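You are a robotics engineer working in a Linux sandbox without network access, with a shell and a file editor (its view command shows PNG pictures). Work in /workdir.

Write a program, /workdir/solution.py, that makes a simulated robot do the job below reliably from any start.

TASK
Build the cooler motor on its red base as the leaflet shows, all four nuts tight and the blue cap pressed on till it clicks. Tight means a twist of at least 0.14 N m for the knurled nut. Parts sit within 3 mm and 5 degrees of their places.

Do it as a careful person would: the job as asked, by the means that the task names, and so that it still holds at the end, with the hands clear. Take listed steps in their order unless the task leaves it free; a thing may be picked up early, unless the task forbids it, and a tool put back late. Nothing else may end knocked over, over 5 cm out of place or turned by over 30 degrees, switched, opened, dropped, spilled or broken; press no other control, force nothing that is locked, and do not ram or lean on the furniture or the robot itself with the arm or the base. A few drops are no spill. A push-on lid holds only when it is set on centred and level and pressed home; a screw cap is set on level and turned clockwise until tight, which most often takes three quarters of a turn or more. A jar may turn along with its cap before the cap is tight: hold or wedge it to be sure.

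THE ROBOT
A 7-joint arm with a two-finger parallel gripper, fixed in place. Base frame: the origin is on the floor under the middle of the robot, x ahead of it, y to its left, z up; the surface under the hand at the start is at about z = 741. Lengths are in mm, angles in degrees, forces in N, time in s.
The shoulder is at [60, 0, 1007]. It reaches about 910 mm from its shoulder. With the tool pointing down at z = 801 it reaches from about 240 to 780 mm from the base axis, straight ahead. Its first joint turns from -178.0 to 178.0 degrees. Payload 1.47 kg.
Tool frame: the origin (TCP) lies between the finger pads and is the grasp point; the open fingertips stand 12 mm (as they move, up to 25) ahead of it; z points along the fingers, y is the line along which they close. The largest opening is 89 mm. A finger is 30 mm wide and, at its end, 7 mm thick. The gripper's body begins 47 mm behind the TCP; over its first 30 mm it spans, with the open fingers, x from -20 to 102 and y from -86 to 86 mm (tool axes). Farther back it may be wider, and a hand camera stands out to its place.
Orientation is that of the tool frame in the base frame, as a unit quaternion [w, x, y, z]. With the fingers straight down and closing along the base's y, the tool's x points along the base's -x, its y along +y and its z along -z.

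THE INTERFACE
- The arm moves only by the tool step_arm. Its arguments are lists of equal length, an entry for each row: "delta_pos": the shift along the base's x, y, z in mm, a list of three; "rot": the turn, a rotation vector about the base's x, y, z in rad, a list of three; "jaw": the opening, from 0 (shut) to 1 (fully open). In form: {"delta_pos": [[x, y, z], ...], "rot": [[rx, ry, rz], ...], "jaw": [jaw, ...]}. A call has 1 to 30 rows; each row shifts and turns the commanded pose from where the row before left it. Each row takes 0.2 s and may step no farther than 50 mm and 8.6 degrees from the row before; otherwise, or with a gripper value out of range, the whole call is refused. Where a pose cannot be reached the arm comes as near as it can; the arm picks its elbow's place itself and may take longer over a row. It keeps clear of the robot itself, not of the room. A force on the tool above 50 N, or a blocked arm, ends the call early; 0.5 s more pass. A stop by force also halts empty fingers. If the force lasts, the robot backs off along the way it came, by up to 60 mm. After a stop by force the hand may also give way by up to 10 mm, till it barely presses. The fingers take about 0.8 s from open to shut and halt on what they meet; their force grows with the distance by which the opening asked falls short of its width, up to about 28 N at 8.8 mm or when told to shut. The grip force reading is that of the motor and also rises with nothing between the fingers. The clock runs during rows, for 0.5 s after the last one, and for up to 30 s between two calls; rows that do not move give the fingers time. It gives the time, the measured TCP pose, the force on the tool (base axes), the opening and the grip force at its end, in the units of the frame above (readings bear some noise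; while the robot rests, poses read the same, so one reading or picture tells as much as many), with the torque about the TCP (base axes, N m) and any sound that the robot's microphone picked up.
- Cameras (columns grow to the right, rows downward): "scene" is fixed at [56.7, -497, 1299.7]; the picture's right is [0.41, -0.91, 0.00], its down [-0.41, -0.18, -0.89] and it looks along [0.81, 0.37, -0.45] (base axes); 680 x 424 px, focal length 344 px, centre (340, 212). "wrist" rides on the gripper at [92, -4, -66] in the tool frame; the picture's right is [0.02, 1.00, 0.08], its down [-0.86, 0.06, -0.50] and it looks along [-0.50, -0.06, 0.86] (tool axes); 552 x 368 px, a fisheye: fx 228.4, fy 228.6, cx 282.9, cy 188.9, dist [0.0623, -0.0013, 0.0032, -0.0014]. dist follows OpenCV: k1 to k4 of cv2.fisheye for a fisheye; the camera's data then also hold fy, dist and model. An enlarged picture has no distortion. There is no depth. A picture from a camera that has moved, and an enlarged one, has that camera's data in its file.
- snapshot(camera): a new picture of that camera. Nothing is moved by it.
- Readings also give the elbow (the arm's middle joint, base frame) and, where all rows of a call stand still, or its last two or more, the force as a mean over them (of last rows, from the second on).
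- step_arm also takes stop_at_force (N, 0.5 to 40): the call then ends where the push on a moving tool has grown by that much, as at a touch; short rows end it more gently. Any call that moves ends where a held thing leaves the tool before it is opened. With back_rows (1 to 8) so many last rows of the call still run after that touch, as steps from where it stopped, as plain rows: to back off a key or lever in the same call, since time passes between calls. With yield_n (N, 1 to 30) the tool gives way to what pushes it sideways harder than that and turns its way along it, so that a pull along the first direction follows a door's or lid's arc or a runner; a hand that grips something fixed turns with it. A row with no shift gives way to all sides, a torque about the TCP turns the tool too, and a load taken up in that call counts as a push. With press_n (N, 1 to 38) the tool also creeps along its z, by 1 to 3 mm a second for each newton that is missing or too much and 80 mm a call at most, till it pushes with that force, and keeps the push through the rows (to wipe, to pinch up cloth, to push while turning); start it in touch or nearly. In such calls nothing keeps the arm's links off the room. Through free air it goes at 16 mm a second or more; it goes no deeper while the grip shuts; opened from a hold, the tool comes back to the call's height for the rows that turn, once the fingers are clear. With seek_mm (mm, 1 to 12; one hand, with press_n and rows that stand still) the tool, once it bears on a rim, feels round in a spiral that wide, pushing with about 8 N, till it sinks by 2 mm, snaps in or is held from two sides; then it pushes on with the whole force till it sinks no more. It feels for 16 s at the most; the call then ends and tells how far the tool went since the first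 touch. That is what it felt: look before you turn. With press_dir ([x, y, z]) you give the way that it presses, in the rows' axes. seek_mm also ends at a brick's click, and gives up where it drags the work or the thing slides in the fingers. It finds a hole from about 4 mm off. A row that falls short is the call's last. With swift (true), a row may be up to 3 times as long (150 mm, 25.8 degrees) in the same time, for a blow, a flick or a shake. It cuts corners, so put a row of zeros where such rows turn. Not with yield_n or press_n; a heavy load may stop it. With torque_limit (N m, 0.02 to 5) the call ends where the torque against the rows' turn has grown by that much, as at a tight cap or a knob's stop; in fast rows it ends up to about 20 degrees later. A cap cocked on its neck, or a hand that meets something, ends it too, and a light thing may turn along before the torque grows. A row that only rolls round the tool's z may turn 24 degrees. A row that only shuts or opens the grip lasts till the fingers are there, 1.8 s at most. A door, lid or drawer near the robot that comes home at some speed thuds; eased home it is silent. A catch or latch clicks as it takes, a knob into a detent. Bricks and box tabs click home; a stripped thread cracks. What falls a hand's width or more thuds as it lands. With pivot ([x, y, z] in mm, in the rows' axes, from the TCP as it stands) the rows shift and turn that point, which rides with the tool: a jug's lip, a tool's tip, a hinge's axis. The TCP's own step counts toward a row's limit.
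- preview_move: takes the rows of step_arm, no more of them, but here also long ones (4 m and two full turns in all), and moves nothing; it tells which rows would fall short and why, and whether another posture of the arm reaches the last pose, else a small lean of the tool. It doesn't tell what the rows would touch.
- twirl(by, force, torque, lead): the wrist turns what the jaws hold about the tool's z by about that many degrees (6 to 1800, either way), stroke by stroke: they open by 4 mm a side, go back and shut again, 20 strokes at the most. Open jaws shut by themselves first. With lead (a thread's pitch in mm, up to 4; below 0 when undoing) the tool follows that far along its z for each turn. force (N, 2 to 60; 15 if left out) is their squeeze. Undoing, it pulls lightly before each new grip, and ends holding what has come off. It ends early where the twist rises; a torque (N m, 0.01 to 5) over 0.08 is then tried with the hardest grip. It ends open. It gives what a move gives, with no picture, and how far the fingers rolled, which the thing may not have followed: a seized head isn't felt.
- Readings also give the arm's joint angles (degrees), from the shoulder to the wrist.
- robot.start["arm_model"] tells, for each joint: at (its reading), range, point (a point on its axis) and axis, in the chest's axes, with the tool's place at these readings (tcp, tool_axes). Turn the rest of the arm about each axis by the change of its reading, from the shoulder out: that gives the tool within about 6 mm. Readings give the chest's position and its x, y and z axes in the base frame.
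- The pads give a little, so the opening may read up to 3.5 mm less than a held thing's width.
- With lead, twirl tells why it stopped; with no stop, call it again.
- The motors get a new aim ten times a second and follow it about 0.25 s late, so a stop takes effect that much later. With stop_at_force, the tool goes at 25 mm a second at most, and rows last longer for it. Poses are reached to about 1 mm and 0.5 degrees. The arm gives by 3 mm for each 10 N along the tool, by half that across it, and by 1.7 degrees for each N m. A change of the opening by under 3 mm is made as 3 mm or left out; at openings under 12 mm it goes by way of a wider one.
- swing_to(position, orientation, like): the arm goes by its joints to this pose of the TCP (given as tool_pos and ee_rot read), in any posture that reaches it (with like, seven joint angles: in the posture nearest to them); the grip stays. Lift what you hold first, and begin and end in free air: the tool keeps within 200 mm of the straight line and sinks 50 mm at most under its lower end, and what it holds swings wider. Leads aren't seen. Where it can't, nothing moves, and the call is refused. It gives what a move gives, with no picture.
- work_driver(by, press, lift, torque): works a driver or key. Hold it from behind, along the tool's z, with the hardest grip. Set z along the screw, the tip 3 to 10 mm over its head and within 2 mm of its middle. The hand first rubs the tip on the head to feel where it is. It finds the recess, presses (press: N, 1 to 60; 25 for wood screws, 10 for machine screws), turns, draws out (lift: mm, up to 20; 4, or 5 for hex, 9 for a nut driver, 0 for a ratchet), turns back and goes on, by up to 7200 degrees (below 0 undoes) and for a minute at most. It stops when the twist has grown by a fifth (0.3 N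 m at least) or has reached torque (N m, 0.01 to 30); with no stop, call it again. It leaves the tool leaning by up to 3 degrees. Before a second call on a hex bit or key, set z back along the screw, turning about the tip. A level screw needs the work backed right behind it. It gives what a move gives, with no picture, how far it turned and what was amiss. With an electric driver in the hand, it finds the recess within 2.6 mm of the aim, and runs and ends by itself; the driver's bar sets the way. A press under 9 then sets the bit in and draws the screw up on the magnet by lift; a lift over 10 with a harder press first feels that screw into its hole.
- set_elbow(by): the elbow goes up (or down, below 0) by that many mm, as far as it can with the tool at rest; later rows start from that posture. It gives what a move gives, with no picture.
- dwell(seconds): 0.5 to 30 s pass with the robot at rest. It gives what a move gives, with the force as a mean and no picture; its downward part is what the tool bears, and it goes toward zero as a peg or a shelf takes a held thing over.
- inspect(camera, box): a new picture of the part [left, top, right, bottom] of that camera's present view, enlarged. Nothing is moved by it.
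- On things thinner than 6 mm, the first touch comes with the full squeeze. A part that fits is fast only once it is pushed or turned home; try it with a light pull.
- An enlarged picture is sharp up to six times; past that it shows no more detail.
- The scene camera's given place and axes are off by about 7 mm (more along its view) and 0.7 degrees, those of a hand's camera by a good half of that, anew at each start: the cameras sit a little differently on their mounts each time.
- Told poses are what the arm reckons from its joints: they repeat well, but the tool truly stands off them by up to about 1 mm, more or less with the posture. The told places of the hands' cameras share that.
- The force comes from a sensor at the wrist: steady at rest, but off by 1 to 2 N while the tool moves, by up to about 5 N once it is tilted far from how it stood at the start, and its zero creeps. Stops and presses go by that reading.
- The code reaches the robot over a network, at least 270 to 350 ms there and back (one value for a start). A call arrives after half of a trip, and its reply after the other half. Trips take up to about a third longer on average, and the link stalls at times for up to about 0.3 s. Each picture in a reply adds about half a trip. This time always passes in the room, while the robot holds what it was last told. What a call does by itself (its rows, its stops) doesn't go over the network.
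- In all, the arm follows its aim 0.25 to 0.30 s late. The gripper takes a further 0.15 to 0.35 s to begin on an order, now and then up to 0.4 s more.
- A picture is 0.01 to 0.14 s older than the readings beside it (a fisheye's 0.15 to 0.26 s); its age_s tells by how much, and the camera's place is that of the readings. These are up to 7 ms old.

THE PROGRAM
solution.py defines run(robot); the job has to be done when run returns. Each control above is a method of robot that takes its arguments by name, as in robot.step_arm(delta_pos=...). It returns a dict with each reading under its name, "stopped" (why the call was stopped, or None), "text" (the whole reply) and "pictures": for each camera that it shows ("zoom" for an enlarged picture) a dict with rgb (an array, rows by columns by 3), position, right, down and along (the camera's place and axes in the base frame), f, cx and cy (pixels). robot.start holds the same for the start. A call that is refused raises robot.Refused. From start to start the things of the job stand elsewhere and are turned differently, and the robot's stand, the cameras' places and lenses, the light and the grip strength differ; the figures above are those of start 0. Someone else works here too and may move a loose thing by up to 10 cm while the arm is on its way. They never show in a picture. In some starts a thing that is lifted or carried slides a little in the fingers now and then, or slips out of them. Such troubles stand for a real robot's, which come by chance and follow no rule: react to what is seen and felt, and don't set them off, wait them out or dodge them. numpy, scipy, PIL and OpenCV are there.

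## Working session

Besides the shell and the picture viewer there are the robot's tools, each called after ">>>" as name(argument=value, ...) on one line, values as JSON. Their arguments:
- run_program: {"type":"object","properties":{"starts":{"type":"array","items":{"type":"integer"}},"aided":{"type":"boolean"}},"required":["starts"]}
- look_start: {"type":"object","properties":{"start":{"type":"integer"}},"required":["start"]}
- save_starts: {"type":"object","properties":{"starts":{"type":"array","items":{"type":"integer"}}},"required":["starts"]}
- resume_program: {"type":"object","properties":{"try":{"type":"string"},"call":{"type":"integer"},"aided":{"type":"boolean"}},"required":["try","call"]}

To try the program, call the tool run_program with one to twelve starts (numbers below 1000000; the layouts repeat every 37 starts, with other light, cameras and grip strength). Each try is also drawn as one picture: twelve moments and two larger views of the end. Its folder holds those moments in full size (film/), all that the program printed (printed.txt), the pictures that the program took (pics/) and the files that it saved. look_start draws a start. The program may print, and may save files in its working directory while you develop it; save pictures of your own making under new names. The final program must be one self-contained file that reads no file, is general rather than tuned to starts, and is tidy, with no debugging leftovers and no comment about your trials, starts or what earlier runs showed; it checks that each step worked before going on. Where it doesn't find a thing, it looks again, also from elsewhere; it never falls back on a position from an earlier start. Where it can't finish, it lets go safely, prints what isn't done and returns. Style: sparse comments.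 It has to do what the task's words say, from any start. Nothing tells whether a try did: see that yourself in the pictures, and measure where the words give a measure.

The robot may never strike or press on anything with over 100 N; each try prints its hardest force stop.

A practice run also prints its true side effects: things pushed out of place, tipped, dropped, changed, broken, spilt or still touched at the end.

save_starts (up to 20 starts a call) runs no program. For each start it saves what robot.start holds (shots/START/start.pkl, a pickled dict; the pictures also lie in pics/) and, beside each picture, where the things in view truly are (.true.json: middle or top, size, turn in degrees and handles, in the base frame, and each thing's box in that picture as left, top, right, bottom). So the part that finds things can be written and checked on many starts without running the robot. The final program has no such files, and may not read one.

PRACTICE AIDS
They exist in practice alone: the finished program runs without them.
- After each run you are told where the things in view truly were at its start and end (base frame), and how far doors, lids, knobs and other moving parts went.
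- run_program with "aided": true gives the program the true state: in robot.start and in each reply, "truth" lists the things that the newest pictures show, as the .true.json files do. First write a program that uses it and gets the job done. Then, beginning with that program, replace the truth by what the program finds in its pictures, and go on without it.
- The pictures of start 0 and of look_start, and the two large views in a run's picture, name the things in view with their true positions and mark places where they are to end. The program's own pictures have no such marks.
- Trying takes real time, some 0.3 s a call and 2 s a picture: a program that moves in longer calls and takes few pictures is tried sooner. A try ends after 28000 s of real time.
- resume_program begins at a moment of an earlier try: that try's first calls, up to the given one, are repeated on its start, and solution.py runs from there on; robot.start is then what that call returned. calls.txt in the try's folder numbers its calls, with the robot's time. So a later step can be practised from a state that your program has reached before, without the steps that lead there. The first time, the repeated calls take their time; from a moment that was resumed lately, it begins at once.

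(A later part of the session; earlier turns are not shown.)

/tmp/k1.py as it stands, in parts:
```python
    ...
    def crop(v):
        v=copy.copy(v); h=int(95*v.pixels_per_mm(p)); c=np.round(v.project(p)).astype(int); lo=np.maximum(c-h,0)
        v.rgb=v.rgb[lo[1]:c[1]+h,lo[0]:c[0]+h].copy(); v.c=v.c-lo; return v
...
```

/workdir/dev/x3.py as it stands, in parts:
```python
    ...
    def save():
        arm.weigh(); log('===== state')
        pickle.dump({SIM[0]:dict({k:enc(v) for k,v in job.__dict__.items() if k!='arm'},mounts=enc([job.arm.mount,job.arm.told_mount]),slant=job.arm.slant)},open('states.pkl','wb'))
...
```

>>> run_program(starts=[27,28,29,30,31,32,33,34,35,36], aided=false)

```text
start 27: the program ran to its end; ended at 1537 s after 754 calls; force stops 0; side effects: none; picture: runs/045_start27/film.png
truly, at the start (base frame, mm): motor base middle [682.0, 34.0, 790.0], turned -84.0 degrees; sealed bearing middle [779.0, 116.0, 742.0], turned -92.0 degrees; sealed bearing middle [646.0, 236.0, 742.0], turned -112.0 degrees; stud spacer middle [432.0, 137.0, 760.0], turned 156.0 degrees; stud spacer middle [460.0, 119.0, 760.0], turned 148.0 degrees; stud spacer middle [474.0, 91.0, 760.0], turned -20.0 degrees; stud spacer middle [496.0, 43.0, 760.0], turned 120.0 degrees; stud spacer middle [472.0, 164.0, 760.0], turned 1.0 degrees; stud spacer middle [506.0, 142.0, 760.0], turned 22.0 degrees; stud spacer middle [505.0, 93.0, 760.0], turned 122.0 degrees; stud spacer middle [547.0, 71.0, 760.0], turned -66.0 degrees; rewound stator middle [581.0, -83.0, 758.0], turned -124.0 degrees; motor rotor middle [611.0, -273.0, 803.0], turned 164.0 degrees; bearing bracket middle [751.0, -125.0, 744.0], turned -93.0 degrees; shaft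 sleeve middle [775.0, 163.0, 746.0], turned -38.0 degrees; cooling fan middle [830.0, -261.0, 748.0], turned -89.0 degrees
truly, at the end (base frame, mm): motor base middle [682.0, 34.0, 790.0], turned -84.0 degrees; stud spacer middle [653.0, -1.0, 808.0], turned -127.0 degrees; stud spacer middle [646.0, 63.0, 808.0], turned -43.0 degrees; rewound stator middle [682.0, 34.0, 786.0], turned -84.0 degrees; motor rotor middle [682.0, 34.0, 822.0], turned -167.0 degrees; bearing bracket middle [682.0, 34.0, 829.0], turned -84.0 degrees; cooling fan middle [681.0, 34.0, 866.0], turned -84.0 degrees; knurled nut middle [646.0, 63.0, 833.0], turned 143.0 degrees; knurled nut middle [653.0, -1.0, 833.0], turned 166.0 degrees; shaft cap middle [682.0, 34.0, 886.0], turned -122.0 degrees; peg board middle [497.0, 100.0, 747.0], turned -65.0 degrees; rotor block middle [610.0, -272.0, 746.0], turned -114.0 degrees
The motor is built.

start 28: the program ran to its end; ended at 1460 s after 704 calls; force stops 0; side effects: none; picture: runs/045_start28/film.png
truly, at the start (base frame, mm): motor base middle [605.0, -86.0, 789.0], turned -49.0 degrees; sealed bearing middle [654.0, 132.0, 741.0], turned -96.0 degrees; sealed bearing middle [850.0, 44.0, 741.0], turned -111.0 degrees; stud spacer middle [527.0, 214.0, 759.0], turned 166.0 degrees; stud spacer middle [534.0, 165.0, 759.0], turned 34.0 degrees; stud spacer middle [504.0, 111.0, 759.0], turned 43.0 degrees; stud spacer middle [478.0, 87.0, 759.0], turned -11.0 degrees; stud spacer middle [571.0, 214.0, 759.0], turned 149.0 degrees; stud spacer middle [581.0, 139.0, 759.0], turned -174.0 degrees; stud spacer middle [534.0, 103.0, 759.0], turned 92.0 degrees; stud spacer middle [541.0, 54.0, 759.0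], turned 71.0 degrees; rewound stator middle [493.0, -195.0, 757.0], turned -95.0 degrees; motor rotor middle [521.0, -351.0, 803.0], turned -28.0 degrees; bearing bracket middle [667.0, -365.0, 742.0], turned -87.0 degrees; shaft sleeve middle [813.0, 95.0, 744.0], turned -98.0 degrees; cooling fan middle [680.0, -207.0, 746.0], turned -65.0 degrees
truly, at the end (base frame, mm): motor base middle [604.0, -86.0, 789.0], turned -49.0 degrees; stud spacer middle [608.0, -40.0, 807.0], turned 6.0 degrees; stud spacer middle [608.0, -40.0, 762.0], turned 113.0 degrees; stud spacer middle [650.0, -89.0, 807.0], turned 152.0 degrees; stud spacer middle [558.0, -82.0, 807.0], turned 41.0 degrees; stud spacer middle [559.0, -82.0, 762.0], turned 66.0 degrees; rewound stator middle [604.0, -85.0, 785.0], turned -139.0 degrees; motor rotor middle [605.0, -86.0, 821.0], turned -40.0 degrees; bearing bracket middle [605.0, -86.0, 828.0], turned -49.0 degrees; cooling fan middle [604.0, -86.0, 865.0], turned -49.0 degrees; knurled nut middle [559.0, -82.0, 833.0], turned 35.0 degrees; knurled nut middle [608.0, -40.0, 833.0], turned -104.0 degrees; shaft cap middle [605.0, -86.0, 886.0], turned -164.0 degrees; peg board middle [536.0, 141.0, 745.0], turned -115.0 degrees
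The motor is built.

start 29: the program ran to its end; ended at 1526 s after 764 calls; force stops 0; side effects: none; picture: runs/045_start29/film.png
truly, at the start (base frame, mm): motor base middle [625.0, -13.0, 785.0], turned -55.0 degrees; sealed bearing middle [747.0, 79.0, 739.0], turned -74.0 degrees; sealed bearing middle [750.0, 150.0, 739.0], turned -64.0 degrees; stud spacer middle [508.0, 284.0, 757.0], turned -119.0 degrees; stud spacer middle [511.0, 234.0, 757.0], turned 36.0 degrees; stud spacer middle [495.0, 183.0, 757.0], turned -81.0 degrees; stud spacer middle [489.0, 159.0, 757.0], turned -163.0 degrees; stud spacer middle [565.0, 262.0, 757.0], turned -88.0 degrees; stud spacer middle [564.0, 238.0, 757.0], turned 114.0 degrees; stud spacer middle [540.0, 170.0, 757.0], turned -143.0 degrees; stud spacer middle [531.0, 146.0, 757.0], turned -42.0 degrees; rewound stator middle [576.0, -181.0, 754.0], turned -98.0 degrees; motor rotor middle [554.0, -311.0, 798.0], turned 23.0 degrees; bearing bracket middle [728.0, -320.0, 741.0], turned -105.0 degrees; shaft sleeve middle [710.0, 271.0, 742.0], turned -108.0 degrees; cooling fan middle [688.0, -150.0, 744.0], turned -130.0 degrees
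truly, at the end (base frame, mm): motor base middle [625.0, -13.0, 785.0], turned -55.0 degrees; stud spacer middle [581.0, -6.0, 802.0], turned 103.0 degrees; rewound stator middle [625.0, -13.0, 781.0], turned -55.0 degrees; motor rotor middle [624.0, -13.0, 815.0], turned 87.0 degrees; bearing bracket middle [624.0, -13.0, 822.0], turned -55.0 degrees; cooling fan middle [624.0, -14.0, 857.0], turned -145.0 degrees; knurled nut middle [617.0, -56.0, 826.0], turned 115.0 degrees; knurled nut middle [582.0, -6.0, 826.0], turned 94.0 degrees; shaft cap middle [624.0, -13.0, 877.0], turned -78.0 degrees; peg board middle [529.0, 205.0, 743.0], turned -92.0 degrees; rotor block middle [554.0, -311.0, 742.0], turned -105.0 degrees
The motor is built.

start 30: the program ran to its end; ended at 1644 s after 775 calls; force stops 0; side effects: none; picture: runs/045_start30/film.png
truly, at the start (base frame, mm): motor base middle [665.0, -40.0, 796.0], turned -64.0 degrees; sealed bearing middle [812.0, 52.0, 748.0], turned -60.0 degrees; sealed bearing middle [655.0, 265.0, 748.0], turned -102.0 degrees; stud spacer middle [418.0, 103.0, 767.0], turned 43.0 degrees; stud spacer middle [459.0, 64.0, 767.0], turned -42.0 degrees; stud spacer middle [496.0, 54.0, 767.0], turned 144.0 degrees; stud spacer middle [504.0, 25.0, 767.0], turned -92.0 degrees; stud spacer middle [444.0, 154.0, 767.0], turned -143.0 degrees; stud spacer middle [458.0, 126.0, 767.0], turned 129.0 degrees; stud spacer middle [501.0, 78.0, 767.0], turned -24.0 degrees; stud spacer middle [538.0, 75.0, 767.0], turned -157.0 degrees; rewound stator middle [540.0, -91.0, 764.0], turned -105.0 degrees; motor rotor middle [691.0, -339.0, 768.0], turned -83.0 degrees; bearing bracket middle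 [707.0, -190.0, 750.0], turned -100.0 degrees; shaft sleeve middle [721.0, 178.0, 752.0], turned -112.0 degrees; cooling fan middle [740.0, -343.0, 754.0], turned -67.0 degrees
truly, at the end (base frame, mm): motor base middle [665.0, -40.0, 796.0], turned -64.0 degrees; rewound stator middle [665.0, -39.0, 792.0], turned -64.0 degrees; motor rotor middle [665.0, -39.0, 829.0], turned -140.0 degrees; bearing bracket middle [665.0, -39.0, 836.0], turned -64.0 degrees; cooling fan middle [665.0, -39.0, 874.0], turned -46.0 degrees; knurled nut middle [621.0, -24.0, 841.0], turned 160.0 degrees; shaft cap middle [665.0, -39.0, 895.0], turned -112.0 degrees; peg board middle [486.0, 88.0, 753.0], turned -42.0 degrees
The motor is built.

start 31: the program ran to its end; ended at 1428 s after 684 calls; force stops 0; side effects: none; picture: runs/045_start31/film.png
truly, at the start (base frame, mm): motor base middle [610.0, -112.0, 789.0], turned -110.0 degrees; sealed bearing middle [705.0, -51.0, 742.0], turned -85.0 degrees; sealed bearing middle [780.0, 10.0, 742.0], turned -93.0 degrees; stud spacer middle [564.0, 142.0, 760.0], turned -78.0 degrees; stud spacer middle [558.0, 85.0, 760.0], turned 112.0 degrees; stud spacer middle [585.0, 75.0, 760.0], turned 66.0 degrees; stud spacer middle [579.0, 13.0, 760.0], turned -159.0 degrees; stud spacer middle [602.0, 146.0, 760.0], turned -162.0 degrees; stud spacer middle [622.0, 114.0, 760.0], turned -68.0 degrees; stud spacer middle [633.0, 90.0, 760.0], turned -173.0 degrees; stud spacer middle [620.0, 45.0, 760.0], turned -48.0 degrees; rewound stator middle [605.0, -248.0, 757.0], turned -77.0 degrees; motor rotor middle [480.0, -328.0, 802.0], turned -42.0 degrees; bearing bracket middle [735.0, -212.0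, 744.0], turned -126.0 degrees; shaft sleeve middle [747.0, 109.0, 746.0], turned -115.0 degrees; cooling fan middle [813.0, -367.0, 747.0], turned -118.0 degrees
truly, at the end (base frame, mm): motor base middle [609.0, -112.0, 789.0], turned -110.0 degrees; stud spacer middle [628.0, -152.0, 763.0], turned -72.0 degrees; stud spacer middle [628.0, -152.0, 807.0], turned 25.0 degrees; stud spacer middle [569.0, -131.0, 763.0], turned -96.0 degrees; stud spacer middle [568.0, -130.0, 807.0], turned -78.0 degrees; stud spacer middle [590.0, -71.0, 807.0], turned -148.0 degrees; rewound stator middle [609.0, -112.0, 785.0], turned -110.0 degrees; motor rotor middle [609.0, -112.0, 820.0], turned -24.0 degrees; bearing bracket middle [609.0, -112.0, 827.0], turned -110.0 degrees; cooling fan middle [609.0, -111.0, 863.0], turned -101.0 degrees; knurled nut middle [590.0, -71.0, 831.0], turned 51.0 degrees; knurled nut middle [628.0, -152.0, 831.0], turned 57.0 degrees; knurled nut middle [569.0, -131.0, 831.0], turned 84.0 degrees; shaft cap middle [609.0, -112.0, 883.0], turned -108.0 degrees; peg board middle [590.0, 98.0, 746.0], turned -72.0 degrees
The motor is built.

start 32: the program ran to its end; ended at 1508 s after 757 calls; force stops 0; side effects: none; picture: runs/045_start32/film.png
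truly, at the start (base frame, mm): motor base middle [622.0, -55.0, 796.0], turned -88.0 degrees; sealed bearing middle [793.0, 3.0, 748.0], turned -113.0 degrees; sealed bearing middle [780.0, 118.0, 748.0], turned -67.0 degrees; stud spacer middle [452.0, 148.0, 767.0], turned -37.0 degrees; stud spacer middle [466.0, 118.0, 767.0], turned 15.0 degrees; stud spacer middle [433.0, 58.0, 767.0], turned -171.0 degrees; stud spacer middle [458.0, 27.0, 767.0], turned 150.0 degrees; stud spacer middle [511.0, 174.0, 767.0], turned 124.0 degrees; stud spacer middle [517.0, 107.0, 767.0], turned 38.0 degrees; stud spacer middle [490.0, 63.0, 767.0], turned -140.0 degrees; stud spacer middle [486.0, 16.0, 767.0], turned -175.0 degrees; rewound stator middle [598.0, -233.0, 765.0], turned -77.0 degrees; motor rotor middle [488.0, -340.0, 810.0], turned -74.0 degrees; bearing bracket middle [610.0, -393.0, 750.0], turned -97.0 degrees; shaft sleeve middle [757.0, 157.0, 752.0], turned -96.0 degrees; cooling fan middle [720.0, -171.0, 754.0], turned -93.0 degrees
truly, at the end (base frame, mm): motor base middle [622.0, -55.0, 796.0], turned -88.0 degrees; stud spacer middle [588.0, -24.0, 815.0], turned 169.0 degrees; rewound stator middle [622.0, -55.0, 792.0], turned -88.0 degrees; motor rotor middle [622.0, -55.0, 829.0], turned -34.0 degrees; bearing bracket middle [622.0, -55.0, 835.0], turned -88.0 degrees; cooling fan middle [622.0, -55.0, 873.0], turned -53.0 degrees; knurled nut middle [653.0, -22.0, 840.0], turned 74.0 degrees; knurled nut middle [589.0, -24.0, 840.0], turned -38.0 degrees; shaft cap middle [622.0, -55.0, 893.0], turned -103.0 degrees; peg board middle [478.0, 96.0, 753.0], turned -95.0 degrees
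The motor is built.

start 33: the program ran to its end; ended at 1558 s after 734 calls; force stops 0; side effects: none; picture: runs/045_start33/film.png
truly, at the start (base frame, mm): motor base middle [581.0, -47.0, 792.0], turned -120.0 degrees; sealed bearing middle [787.0, -7.0, 745.0], turned -92.0 degrees; sealed bearing middle [817.0, 72.0, 745.0], turned -75.0 degrees; stud spacer middle [606.0, 194.0, 763.0], turned 26.0 degrees; stud spacer middle [570.0, 189.0, 763.0], turned -33.0 degrees; stud spacer middle [551.0, 166.0, 763.0], turned -152.0 degrees; stud spacer middle [531.0, 106.0, 763.0], turned -95.0 degrees; stud spacer middle [640.0, 209.0, 763.0], turned 178.0 degrees; stud spacer middle [636.0, 159.0, 763.0], turned 37.0 degrees; stud spacer middle [612.0, 138.0, 763.0], turned -170.0 degrees; stud spacer middle [588.0, 104.0, 763.0], turned -116.0 degrees; rewound stator middle [578.0, -220.0, 761.0], turned -73.0 degrees; motor rotor middle [567.0, -345.0, 806.0], turned -149.0 degrees; bearing bracket middle [740.0, -171.0, 747.0], turned -73.0 degrees; shaft sleeve middle [742.0, 15.0, 749.0], turned -127.0 degrees; cooling fan middle [750.0, -289.0, 751.0], turned -113.0 degrees
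truly, at the end (base frame, mm): motor base middle [580.0, -47.0, 792.0], turned -120.0 degrees; stud spacer middle [536.0, -58.0, 811.0], turned 177.0 degrees; stud spacer middle [591.0, -91.0, 811.0], turned 126.0 degrees; stud spacer middle [537.0, -58.0, 766.0], turned -122.0 degrees; rewound stator middle [580.0, -47.0, 788.0], turned -120.0 degrees; motor rotor middle [580.0, -47.0, 824.0], turned -145.0 degrees; bearing bracket middle [580.0, -47.0, 831.0], turned -31.0 degrees; cooling fan middle [580.0, -47.0, 867.0], turned -54.0 degrees; knurled nut middle [591.0, -91.0, 836.0], turned -70.0 degrees; knurled nut middle [537.0, -58.0, 836.0], turned -69.0 degrees; shaft cap middle [580.0, -47.0, 887.0], turned -69.0 degrees; peg board middle [591.0, 155.0, 750.0], turned -118.0 degrees
The motor is built.

start 34: the program ran to its end; ended at 1463 s after 714 calls; force stops 0; side effects: none; picture: runs/045_start34/film.png
truly, at the start (base frame, mm): motor base middle [680.0, -13.0, 796.0], turned -86.0 degrees; sealed bearing middle [781.0, 120.0, 750.0], turned -85.0 degrees; sealed bearing middle [750.0, 180.0, 750.0], turned -116.0 degrees; stud spacer middle [583.0, 310.0, 768.0], turned -36.0 degrees; stud spacer middle [605.0, 259.0, 768.0], turned 161.0 degrees; stud spacer middle [570.0, 220.0, 768.0], turned -139.0 degrees; stud spacer middle [573.0, 195.0, 768.0], turned 94.0 degrees; stud spacer middle [620.0, 290.0, 768.0], turned 163.0 degrees; stud spacer middle [633.0, 241.0, 768.0], turned 31.0 degrees; stud spacer middle [610.0, 217.0, 768.0], turned 158.0 degrees; stud spacer middle [636.0, 167.0, 768.0], turned 119.0 degrees; rewound stator middle [521.0, -75.0, 766.0], turned -72.0 degrees; motor rotor middle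 [661.0, -330.0, 762.0], turned 60.0 degrees; bearing bracket middle [704.0, -132.0, 752.0], turned -77.0 degrees; shaft sleeve middle [691.0, 220.0, 754.0], turned -80.0 degrees; cooling fan middle [751.0, -267.0, 756.0], turned -83.0 degrees
truly, at the end (base frame, mm): motor base middle [680.0, -13.0, 796.0], turned -86.0 degrees; stud spacer middle [652.0, -46.0, 814.0], turned 149.0 degrees; rewound stator middle [680.0, -13.0, 792.0], turned -86.0 degrees; motor rotor middle [681.0, -13.0, 827.0], turned -96.0 degrees; bearing bracket middle [680.0, -13.0, 834.0], turned -86.0 degrees; cooling fan middle [681.0, -14.0, 869.0], turned -41.0 degrees; knurled nut middle [648.0, 16.0, 838.0], turned 17.0 degrees; knurled nut middle [651.0, -46.0, 838.0], turned 23.0 degrees; shaft cap middle [681.0, -13.0, 889.0], turned -106.0 degrees; rotor block middle [616.0, -194.0, 754.0], turned -52.0 degrees; peg board middle [612.0, 236.0, 755.0], turned -98.0 degrees
The motor is built.

start 35: the program ran to its end; ended at 1711 s after 817 calls; force stops 0; side effects: none; picture: runs/045_start35/film.png
truly, at the start (base frame, mm): motor base middle [668.0, 85.0, 798.0], turned -108.0 degrees; sealed bearing middle [783.0, 144.0, 750.0], turned -89.0 degrees; sealed bearing middle [799.0, 242.0, 750.0], turned -63.0 degrees; stud spacer middle [577.0, 326.0, 769.0], turned -16.0 degrees; stud spacer middle [542.0, 288.0, 769.0], turned -149.0 degrees; stud spacer middle [541.0, 253.0, 769.0], turned 157.0 degrees; stud spacer middle [517.0, 234.0, 769.0], turned 139.0 degrees; stud spacer middle [623.0, 330.0, 769.0], turned -82.0 degrees; stud spacer middle [590.0, 292.0, 769.0], turned -148.0 degrees; stud spacer middle [571.0, 242.0,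 769.0], turned -95.0 degrees; stud spacer middle [556.0, 192.0, 769.0], turned 46.0 degrees; rewound stator middle [545.0, -136.0, 766.0], turned -64.0 degrees; motor rotor middle [673.0, -99.0, 811.0], turned -81.0 degrees; bearing bracket middle [775.0, -62.0, 752.0], turned -73.0 degrees; shaft sleeve middle [722.0, 365.0, 754.0], turned -113.0 degrees; cooling fan middle [712.0, -247.0, 756.0], turned -112.0 degrees
truly, at the end (base frame, mm): motor base middle [668.0, 85.0, 798.0], turned -108.0 degrees; stud spacer middle [648.0, 124.0, 816.0], turned -84.0 degrees; stud spacer middle [708.0, 105.0, 816.0], turned 117.0 degrees; stud spacer middle [628.0, 64.0, 816.0], turned -14.0 degrees; stud spacer middle [648.0, 124.0, 772.0], turned -46.0 degrees; rewound stator middle [668.0, 85.0, 794.0], turned -108.0 degrees; motor rotor middle [668.0, 85.0, 829.0], turned -94.0 degrees; bearing bracket middle [668.0, 85.0, 836.0], turned -108.0 degrees; cooling fan middle [668.0, 84.0, 873.0], turned -63.0 degrees; knurled nut middle [648.0, 125.0, 841.0], turned 59.0 degrees; knurled nut middle [628.0, 64.0, 841.0], turned 90.0 degrees; shaft cap middle [668.0, 85.0, 893.0], turned -137.0 degrees; rotor block middle [672.0, -99.0, 754.0], turned -81.0 degrees; peg board middle [563.0, 272.0, 755.0], turned -112.0 degrees
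The motor is built.

start 36: the program ran to its end; ended at 1674 s after 819 calls; force stops 1, the hardest at 54 N; side effects: none; picture: runs/045_start36/film.png
truly, at the start (base frame, mm): motor base middle [588.0, -32.0, 798.0], turned -82.0 degrees; sealed bearing middle [667.0, 122.0, 752.0], turned -72.0 degrees; sealed bearing middle [699.0, 229.0, 752.0], turned -66.0 degrees; stud spacer middle [511.0, 193.0, 769.0], turned -164.0 degrees; stud spacer middle [526.0, 132.0, 769.0], turned 18.0 degrees; stud spacer middle [528.0, 99.0, 769.0], turned 61.0 degrees; stud spacer middle [527.0, 55.0, 769.0], turned -65.0 degrees; stud spacer middle [577.0, 213.0, 769.0], turned 14.0 degrees; stud spacer middle [561.0, 178.0, 769.0], turned -35.0 degrees; stud spacer middle [591.0, 130.0, 769.0], turned -176.0 degrees; stud spacer middle [567.0, 82.0, 769.0], turned -94.0 degrees; rewound stator middle [565.0, -176.0, 767.0], turned -70.0 degrees; motor rotor middle [594.0, -303.0, 811.0], turned -51.0 degrees; bearing bracket middle [717.0, -319.0, 753.0], turned -85.0 degrees; shaft sleeve middle [756.0, 92.0, 755.0], turned -106.0 degrees; cooling fan middle [706.0, -124.0, 757.0], turned -87.0 degrees
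truly, at the end (base frame, mm): motor base middle [588.0, -32.0, 798.0], turned -82.0 degrees; rewound stator middle [588.0, -32.0, 794.0], turned 8.0 degrees; motor rotor middle [588.0, -32.0, 829.0], turned -14.0 degrees; bearing bracket middle [588.0, -32.0, 835.0], turned -82.0 degrees; cooling fan middle [588.0, -32.0, 871.0], turned -72.0 degrees; knurled nut middle [553.0, -6.0, 840.0], turned 37.0 degrees; knurled nut middle [561.0, -67.0, 840.0], turned 47.0 degrees; shaft cap middle [588.0, -32.0, 891.0], turned -104.0 degrees; peg board middle [557.0, 136.0, 756.0], turned -84.0 degrees
The motor is built.
```

```bash
cd /workdir && ls runs/045_start36 runs/045_start36/film; ls runs/045_start36/pics | wc -l; head -c 1500 runs/045_start36/calls.txt; echo; tail -n 25 runs/045_start36/calls.txt | cut -c1-260
```

```text
runs/045_start36:
calls.txt
film
film.png
pics
printed.txt
solution.py

runs/045_start36/film:
00_0s.png
01_53s.png
02_87s.png
03_175s.png
04_255s.png
05_401s.png
06_563s.png
07_821s.png
08_960s.png
09_1184s.png
10_1389s.png
11_1674s.png
502
1 0.2 s snapshot
2 1.7 s step_arm
3 2.8 s step_arm
4 6.7 s swing_to
5 7.1 s inspect
6 10.5 s step_arm
7 10.9 s inspect
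8 11.5 s inspect
9 14.4 s step_arm
10 14.8 s inspect
11 15.3 s inspect
12 15.8 s inspect
13 18.9 s step_arm
14 19.3 s inspect
15 19.9 s inspect
16 23.0 s step_arm
17 23.3 s inspect
18 23.9 s inspect
19 24.5 s inspect
20 27.4 s step_arm
21 27.8 s inspect
22 28.4 s inspect
23 36.4 s swing_to
24 37.9 s dwell
25 38.3 s inspect
26 41.3 s swing_to
27 42.7 s dwell
28 43.1 s inspect
29 45.9 s swing_to
30 47.3 s dwell
31 47.8 s inspect
32 51.0 s swing_to
33 52.4 s dwell
34 52.8 s inspect
35 55.0 s swing_to
36 56.3 s dwell
37 56.7 s inspect
38 59.9 s swing_to
39 61.2 s dwell
40 61.6 s inspect
41 64.3 s swing_to
42 65.6 s dwell
43 66.0 s inspect
44 70.2 s swing_to
45 71.7 s dwell
46 72.1 s inspect
47 77.0 s step_arm
48 77.3 s inspect
49 79.9 s step_arm
50 82.4 s step_arm
51 84.9 s step_arm
52 86.2 s step_arm
53 87.5 s step_arm
54 88.6 s step_arm
55 91.1 s step_arm
56 117.4 s step_arm
57 117.8 s inspect
58 121.9 s step_arm
59 122.4 s inspect
60 124.9 s step_arm
61 127.4 s step_arm
62 129.7 s step_arm
63 130.0 s inspect
64 131.8 s step_arm
65 132.1 s inspect
66 137.8 s step_arm
67 138.2 s inspect
68 138.8 s inspect
69 141.4 s step_arm
70 143.3 s step_arm
71 144.6 s step_arm
72 145.9 s step_arm
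73 147.1 s step_arm
74 148.6 s step_arm
75 150.7 s step_arm
76 152.4 s step_arm
77 153.7 s step_arm
78 155.6 s step_arm
79 156.9 s step_arm
80 158.2 s step_arm
81 159.5 s step_arm
8
795 1633.6 s step_arm
796 1633.9 s inspect
797 1640.1 s step_arm
798 1640.5 s inspect
799 1641.0 s inspect
800 1643.6 s step_arm
801 1645.5 s step_arm
802 1647.1 s step_arm
803 1649.3 s step_arm
804 1650.8 s step_arm
805 1652.1 s step_arm
806 1653.8 s step_arm
807 1655.2 s step_arm
808 1656.6 s step_arm
809 1657.9 s step_arm
810 1659.2 s step_arm
811 1660.5 s step_arm
812 1661.9 s step_arm
813 1663.2 s step_arm
814 1664.9 s step_arm
815 1666.2 s step_arm
816 1668.0 s step_arm
817 1670.2 s step_arm
818 1670.6 s inspect
819 1673.6 s step_arm
```

View /workdir/runs/045_start36/film.png

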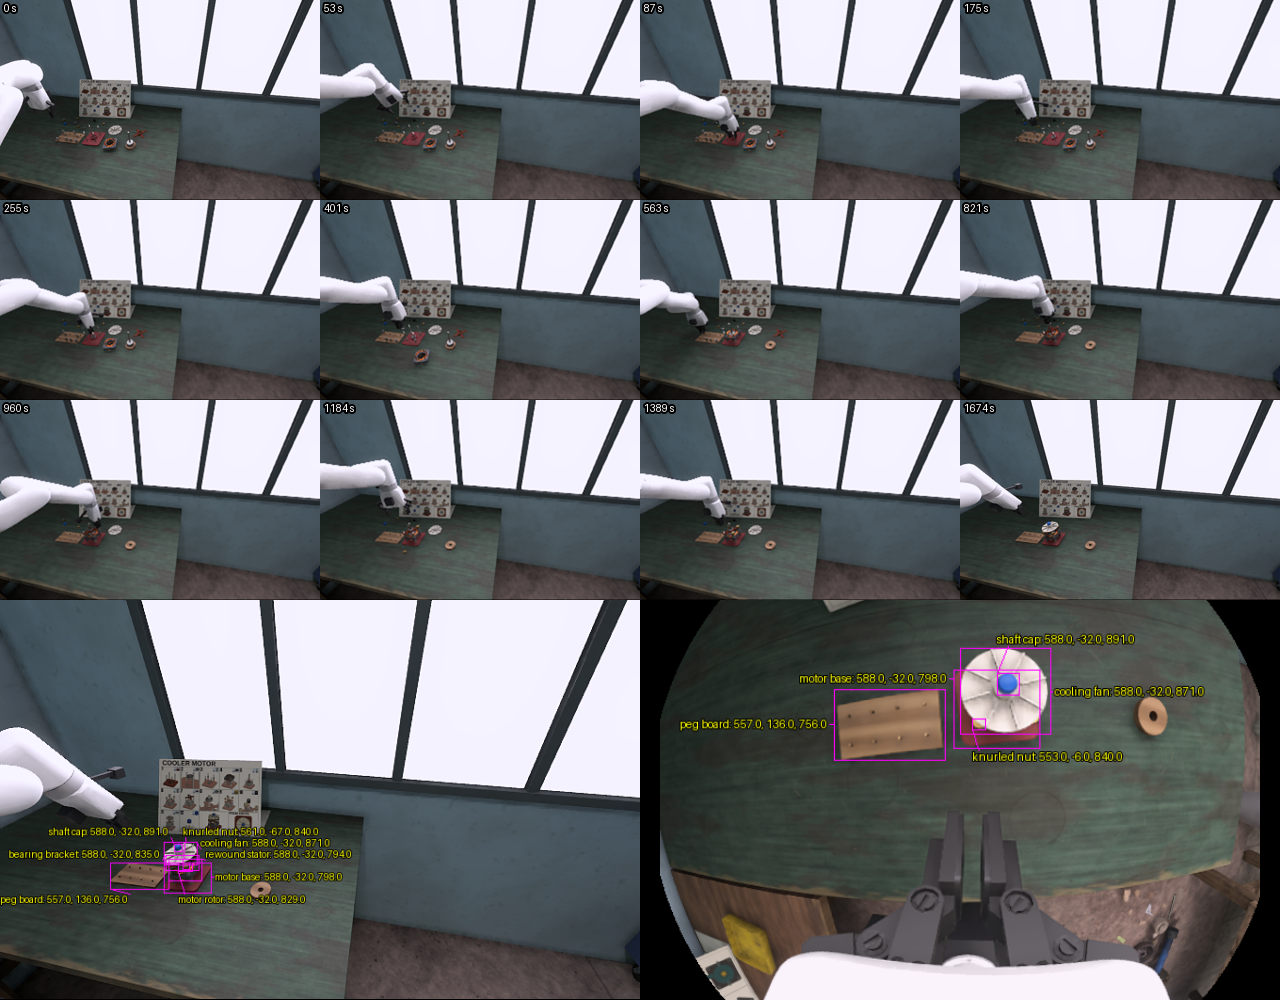

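```bash
cd /workdir && cat runs/045_start*/calls.txt | cut -d' ' -f4- | sort | uniq -c | sort -rn | head; ls runs/045_start36/pics | head -5; cat > /tmp/m.py <<'EOF'
from PIL import Image, ImageDraw
import re
W=Image.new('RGB',(4*480,3*300))
for i,s in enumerate(range(27,37)):
    im=Image.open(f'runs/045_start{s}/film.png').convert('RGB').crop((640,600,1280,1000)).resize((480,300),Image.LANCZOS)
    ImageDraw.Draw(im).text((4,285),f'start {s}',fill='white')
    W.paste(im,(i%4*480,i//4*300))
    calls=[l.split() for l in open(f'runs/045_start{s}/calls.txt')]
    seq=''.join({'step_arm':'s','inspect':'i','swing_to':'w','dwell':'d','snapshot':'n'}[c[3]] for c in calls)
    print(s,'surveys at',[(m.start()+1,calls[m.start()][1]) for m in re.finditer('wis+iis+iiis+iis+iiis+ii',seq)])
W.save('pics/end10.png')
EOF
python3 /tmp/m.py
```

```text
   4904 step_arm
   2313 inspect
    215 swing_to
     80 dwell
     10 snapshot
000_scene.json
000_scene.png
000_wrist.json
000_wrist.png
001_wrist.json
27 surveys at [(4, '6.6'), (360, '675.4'), (529, '1050.0')]
28 surveys at [(4, '6.2'), (192, '371.6')]
29 surveys at [(4, '6.6'), (348, '656.8'), (384, '725.9'), (420, '796.6')]
30 surveys at [(4, '7.0'), (206, '402.1')]
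31 surveys at [(4, '6.4')]
32 surveys at [(4, '6.8'), (82, '167.1'), (444, '815.8'), (565, '1101.7')]
33 surveys at [(4, '7.0'), (371, '737.8')]
34 surveys at [(4, '6.6')]
35 surveys at [(4, '6.9'), (72, '145.8'), (335, '649.8')]
36 surveys at [(4, '6.7'), (210, '408.4'), (592, '1185.5'), (747, '1550.6')]
```

View /workdir/pics/end10.png

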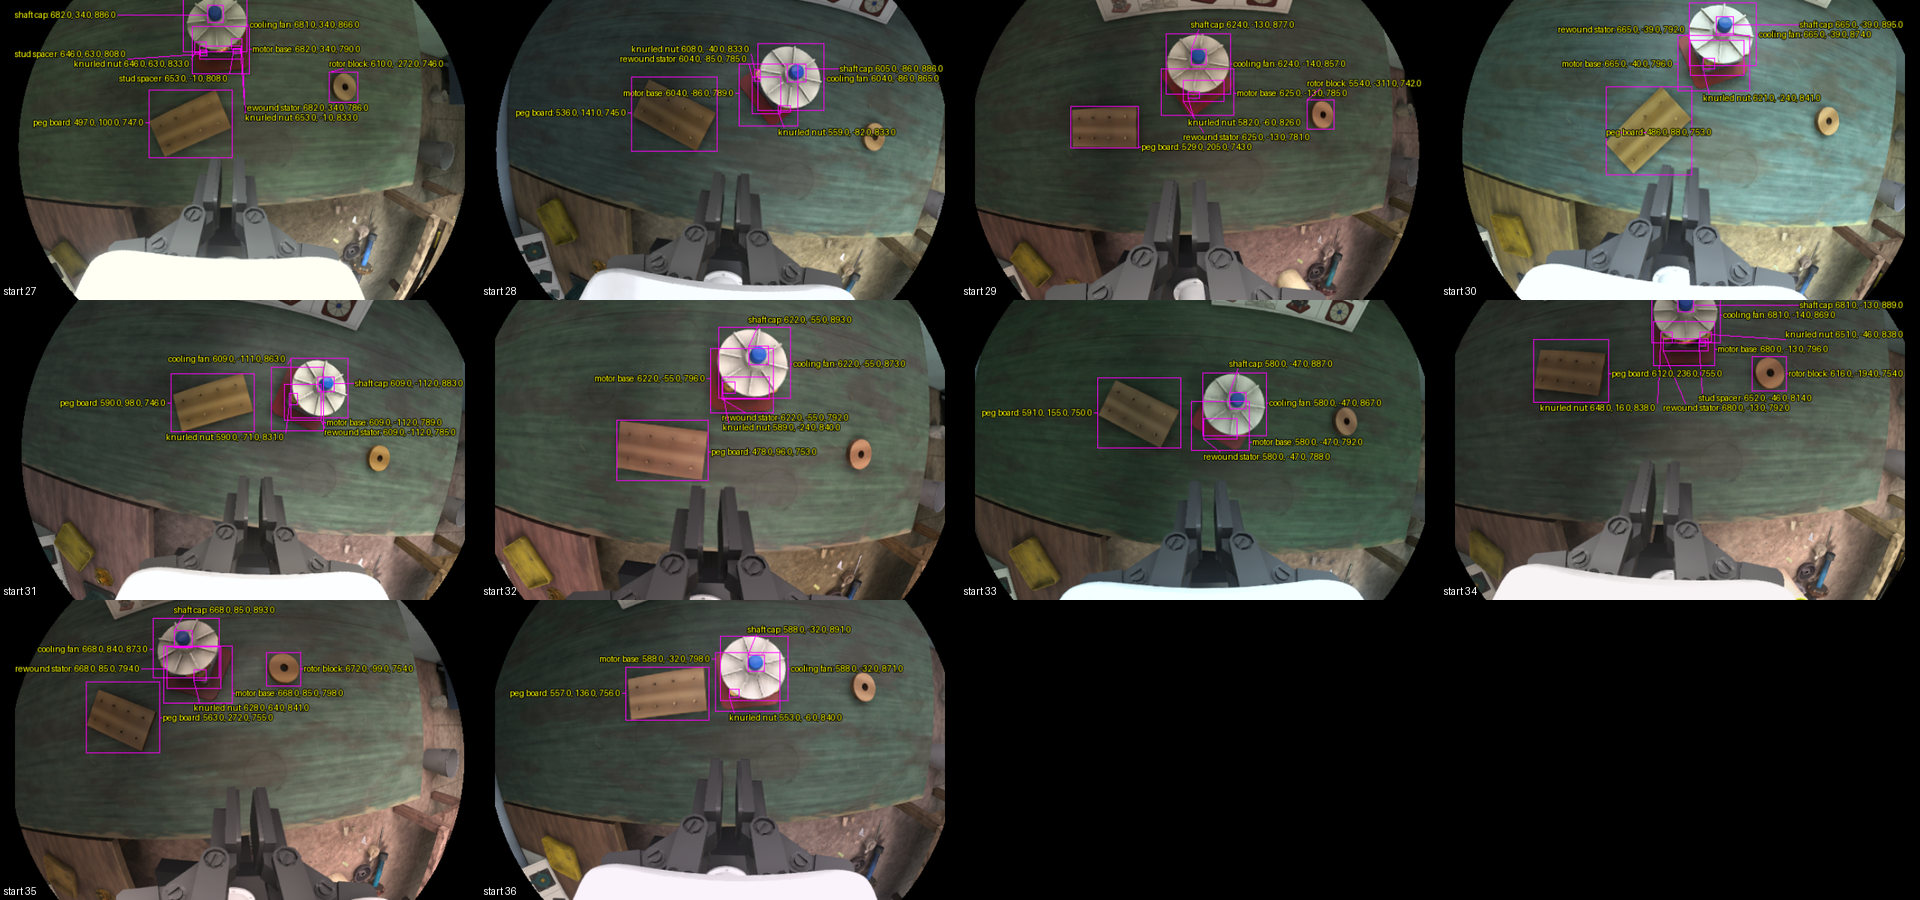

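```bash
cd /workdir && ls runs/045_start36/pics | sed -n 5,12p; cat > /tmp/m.py <<'EOF'
from PIL import Image, ImageDraw
import re,glob
ev=[]
for s in range(27,37):
    calls=[l.split() for l in open(f'runs/045_start{s}/calls.txt')]
    seq=''.join({'step_arm':'s','inspect':'i','swing_to':'w','dwell':'d','snapshot':'n'}[c[3]] for c in calls)
    pics=sorted(glob.glob(f'runs/045_start{s}/pics/*zoom*.png'))
    assert len(pics)==seq.count('i'),(len(pics),seq.count('i'))
    idx=[i for i,c in enumerate(seq) if c=='i']
    for m in list(re.finditer('wis+iis+iiis+iis+iiis+ii',seq))[1:]:
        n=seq[:m.start()].count('i')
        ev.append((s,[(pics[k],idx[k]+1) for k in list(range(n-6,n))+[n+13]]))
        print(s,m.start()+1,seq[m.start()-24:m.start()],'|',seq[m.end():m.end()+16])
for part in (0,1):
    W=Image.new('RGB',(7*190,8*160))
    for r,(s,ps) in enumerate(ev[part*8:part*8+8]):
        for c,(p,n) in enumerate(ps):
            im=Image.open(p).convert('RGB'); im.thumbnail((186,156)); ImageDraw.Draw(im).text((2,2),f'{s}:{n}',fill='yellow'); W.paste(im,(c*190,r*160))
    W.save(f'pics/ev{part}.png')
EOF
python3 /tmp/m.py
```

```text
001_wrist.json
001_wrist.png
006_zoom.json
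006_zoom.png
008_zoom.json
008_zoom.png
009_zoom.json
009_zoom.png
27 360 sisisisssisssisissswiiss | swisssisisiissss
27 529 sssisiiswisssisissswiiss | swisssisisiissss
28 192 issssssssssisiswissssiss | swisssisisiissss
29 348 sssisiiswisssisissswiiss | swisssisissswiis
29 384 siiisiiswisssisissswiiss | swisssisissssiis
29 420 siiisiiswisssisissssiiss | swisssisisiissss
30 206 sisiissssssssssisisisiss | swiswssisisiisss
32 82 isssisisissswisssisssiss | swisssisisiissss
32 444 ssssisiisisssisissswiiss | swisssisisiissss
32 565 ssssisiisisssisissswiiss | swisssisissiisss
33 371 isssisisisssisssisssiiss | swisssisisiissss
35 72 isssssssisisssisissswiss | swisssisisisssis
35 335 ssssisiisisssisissswiiss | swisssisisiissss
36 210 swiswisssisisssssssswiss | swisssisisiissss
36 592 sisisisssisssisissswiiss | swisssisisiissss
36 747 ssssssisiiswisssisssiiss | swisssisisiissss
```

View /workdir/pics/ev0.png

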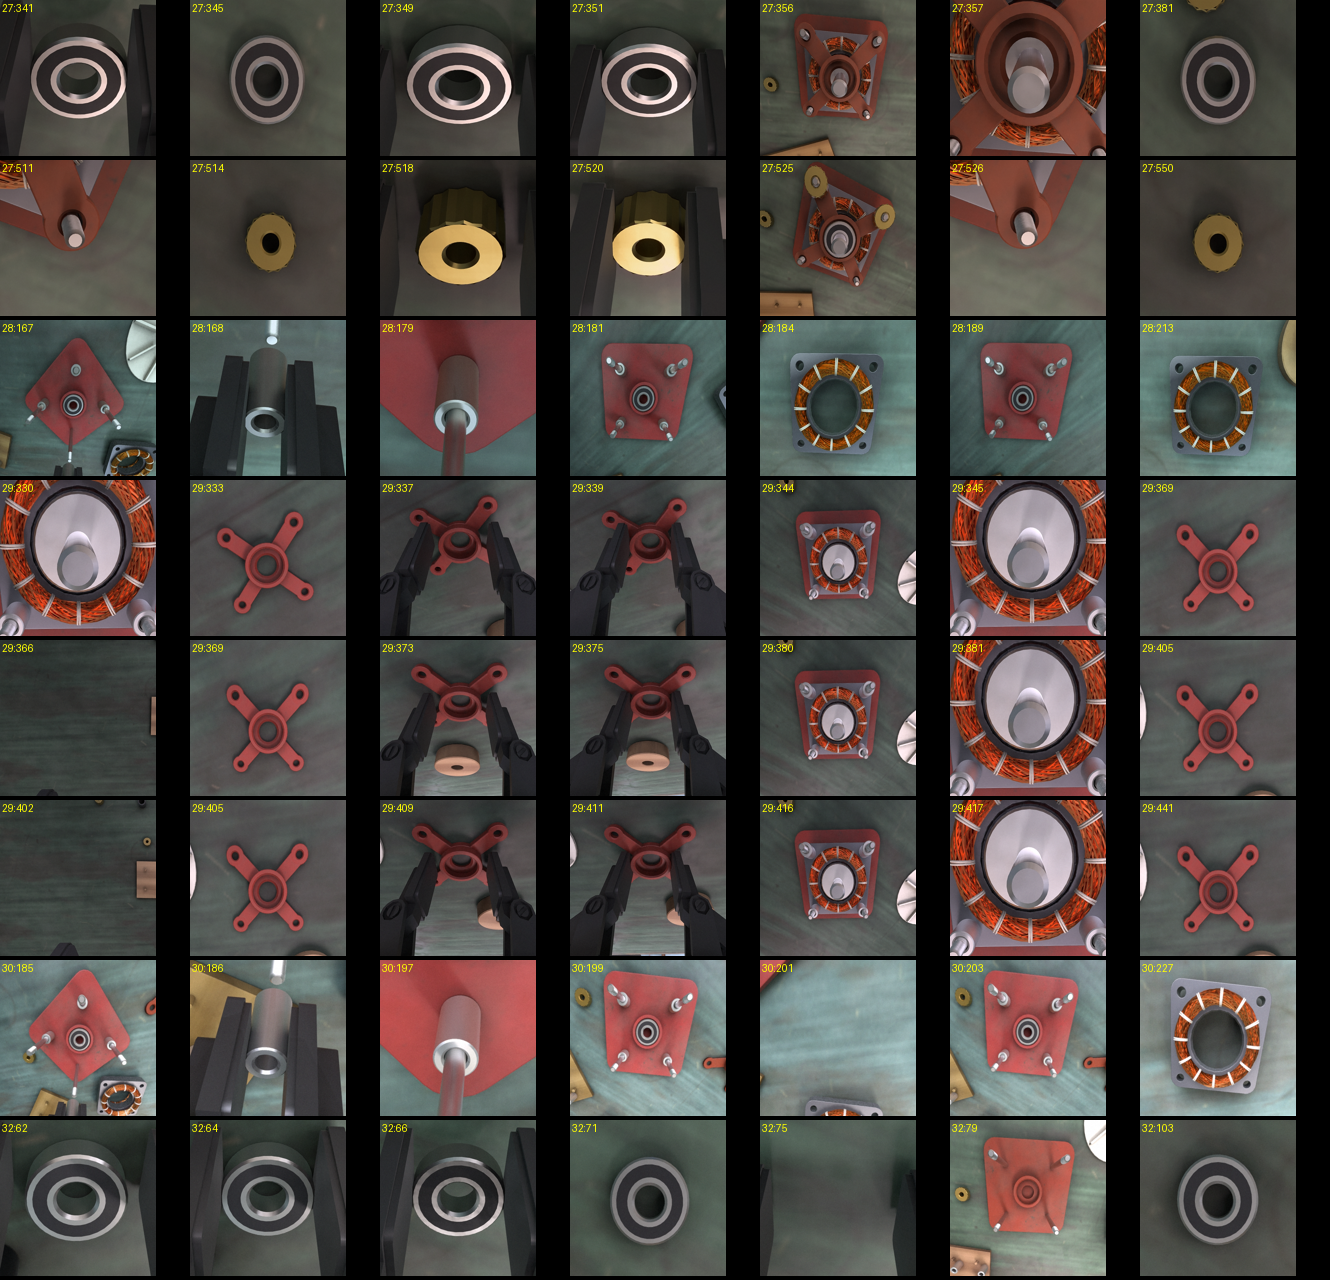

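View /workdir/pics/ev1.png

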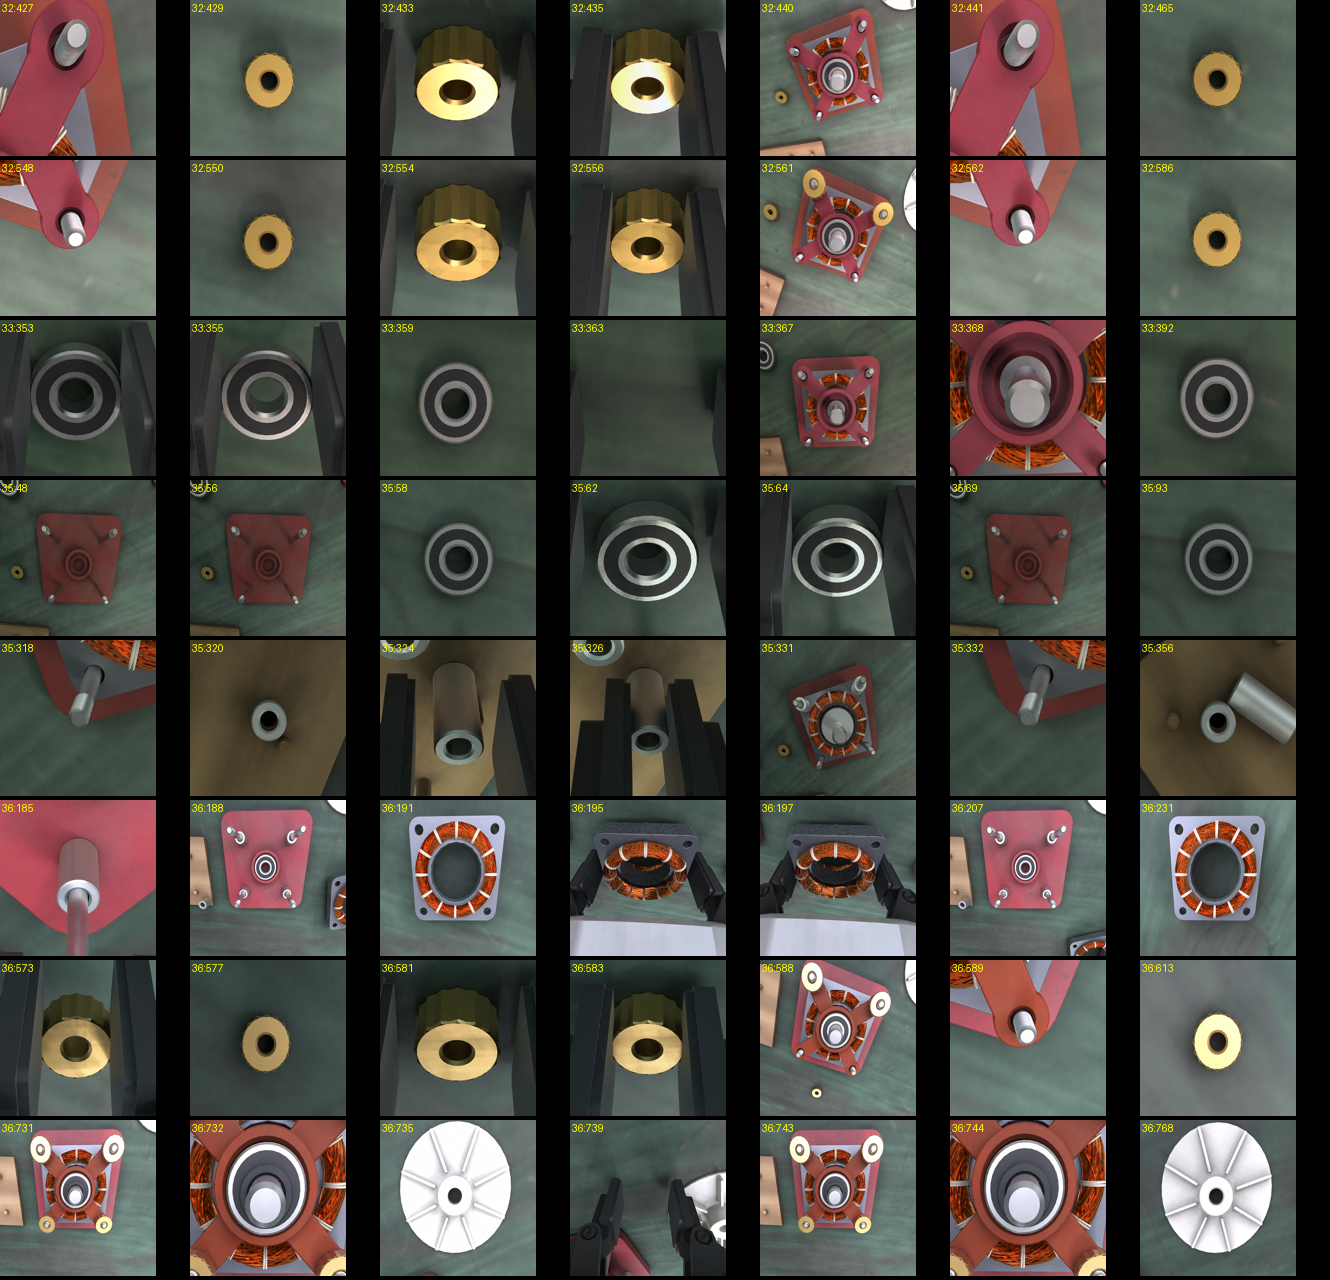

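```bash
cd /workdir && sed -n 194,210p runs/045_start36/calls.txt && cmp solution.py dev/final_2.py && cmp solution.py runs/045_start36/solution.py && cat > solution.py <<'EOF'
def run(robot):
    print(robot.start["text"][:900])
    robot.snapshot(camera="wrist")
EOF
```

```text
194 379.3 s step_arm
195 379.7 s inspect
196 382.0 s step_arm
197 382.4 s inspect
198 384.9 s step_arm
199 388.5 s step_arm
200 389.8 s step_arm
201 391.1 s step_arm
202 392.5 s step_arm
203 395.1 s step_arm
204 399.3 s step_arm
205 400.6 s step_arm
206 401.9 s swing_to
207 402.3 s inspect
208 404.6 s step_arm
209 406.7 s step_arm
210 408.4 s swing_to
```

>>> resume_program(try="045_start36", call=198, aided=true)

```text
start 36: the program ran to its end; ended at 386 s after 1 calls; force stops 0; side effects: none; picture: runs/046_start36/film.png
truly, at the start (base frame, mm): motor base middle [588.0, -32.0, 798.0], turned -82.0 degrees; sealed bearing middle [667.0, 122.0, 752.0], turned -72.0 degrees; sealed bearing middle [699.0, 229.0, 752.0], turned -66.0 degrees; stud spacer middle [511.0, 193.0, 769.0], turned -164.0 degrees; stud spacer middle [526.0, 132.0, 769.0], turned 18.0 degrees; stud spacer middle [528.0, 99.0, 769.0], turned 61.0 degrees; stud spacer middle [527.0, 55.0, 769.0], turned -65.0 degrees; stud spacer middle [577.0, 213.0, 769.0], turned 14.0 degrees; stud spacer middle [561.0, 178.0, 769.0], turned -35.0 degrees; stud spacer middle [591.0, 130.0, 769.0], turned -176.0 degrees; stud spacer middle [567.0, 82.0, 769.0], turned -94.0 degrees; rewound stator middle [565.0, -176.0, 767.0], turned -70.0 degrees; motor rotor middle [594.0, -303.0, 811.0], turned -51.0 degrees; bearing bracket middle [717.0, -319.0, 753.0], turned -85.0 degrees; shaft sleeve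 middle [756.0, 92.0, 755.0], turned -106.0 degrees; cooling fan middle [706.0, -124.0, 757.0], turned -87.0 degrees
truly, at the end (base frame, mm): motor base middle [588.0, -32.0, 798.0], turned -82.0 degrees; sealed bearing middle [667.0, 122.0, 752.0], turned -72.0 degrees; sealed bearing middle [588.0, -32.0, 770.0], turned -78.0 degrees; stud spacer middle [623.0, -58.0, 772.0], turned 131.0 degrees; stud spacer middle [526.0, 132.0, 769.0], turned 18.0 degrees; stud spacer middle [528.0, 99.0, 769.0], turned 61.0 degrees; stud spacer middle [527.0, 55.0, 769.0], turned -65.0 degrees; stud spacer middle [577.0, 213.0, 769.0], turned 14.0 degrees; stud spacer middle [553.0, -6.0, 772.0], turned -99.0 degrees; stud spacer middle [614.0, 3.0, 772.0], turned 122.0 degrees; stud spacer middle [562.0, -67.0, 772.0], turned -154.0 degrees; rewound stator middle [536.0, -190.0, 767.0], turned -67.0 degrees; motor rotor middle [594.0, -303.0, 811.0], turned -51.0 degrees; bearing bracket middle [717.0, -319.0, 753.0], turned -85.0 degrees; cooling fan middle [706.0, -124.0, 757.0], turned -87.0 degrees; shaft cap middle [665.0, 294.0, 755.0], turned -85.0 degrees
time: 384.9
tool_pos: [560.5, -177.0, 878.7]
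ee_rot: [0.001, 0.984, 0.175, 0.0]
wrist_force: [0.4, -0.3, 0.1]
torque: [0.05, 0.05, -0.02]
grip_width: 60.1
grasp_force: 2.0
joint angles: [-10.9, 17.1, -9.3, 110.5, 3.4, 52.6, -42.0]
elbow: [191.9, -34.0, 1271.9]
joints allow a turn about the tool's z of: [250.0, -140.0]
chest position: [0.1, -0.1, 1006.8]
chest axes: [[1.0, 0.0, 0.0], [0.0, 1.0, 0.0], [0.0, 0.0, 1.0]]
stopped in row 7: the held thing left the tool; the commanded pose is now the measured one
```

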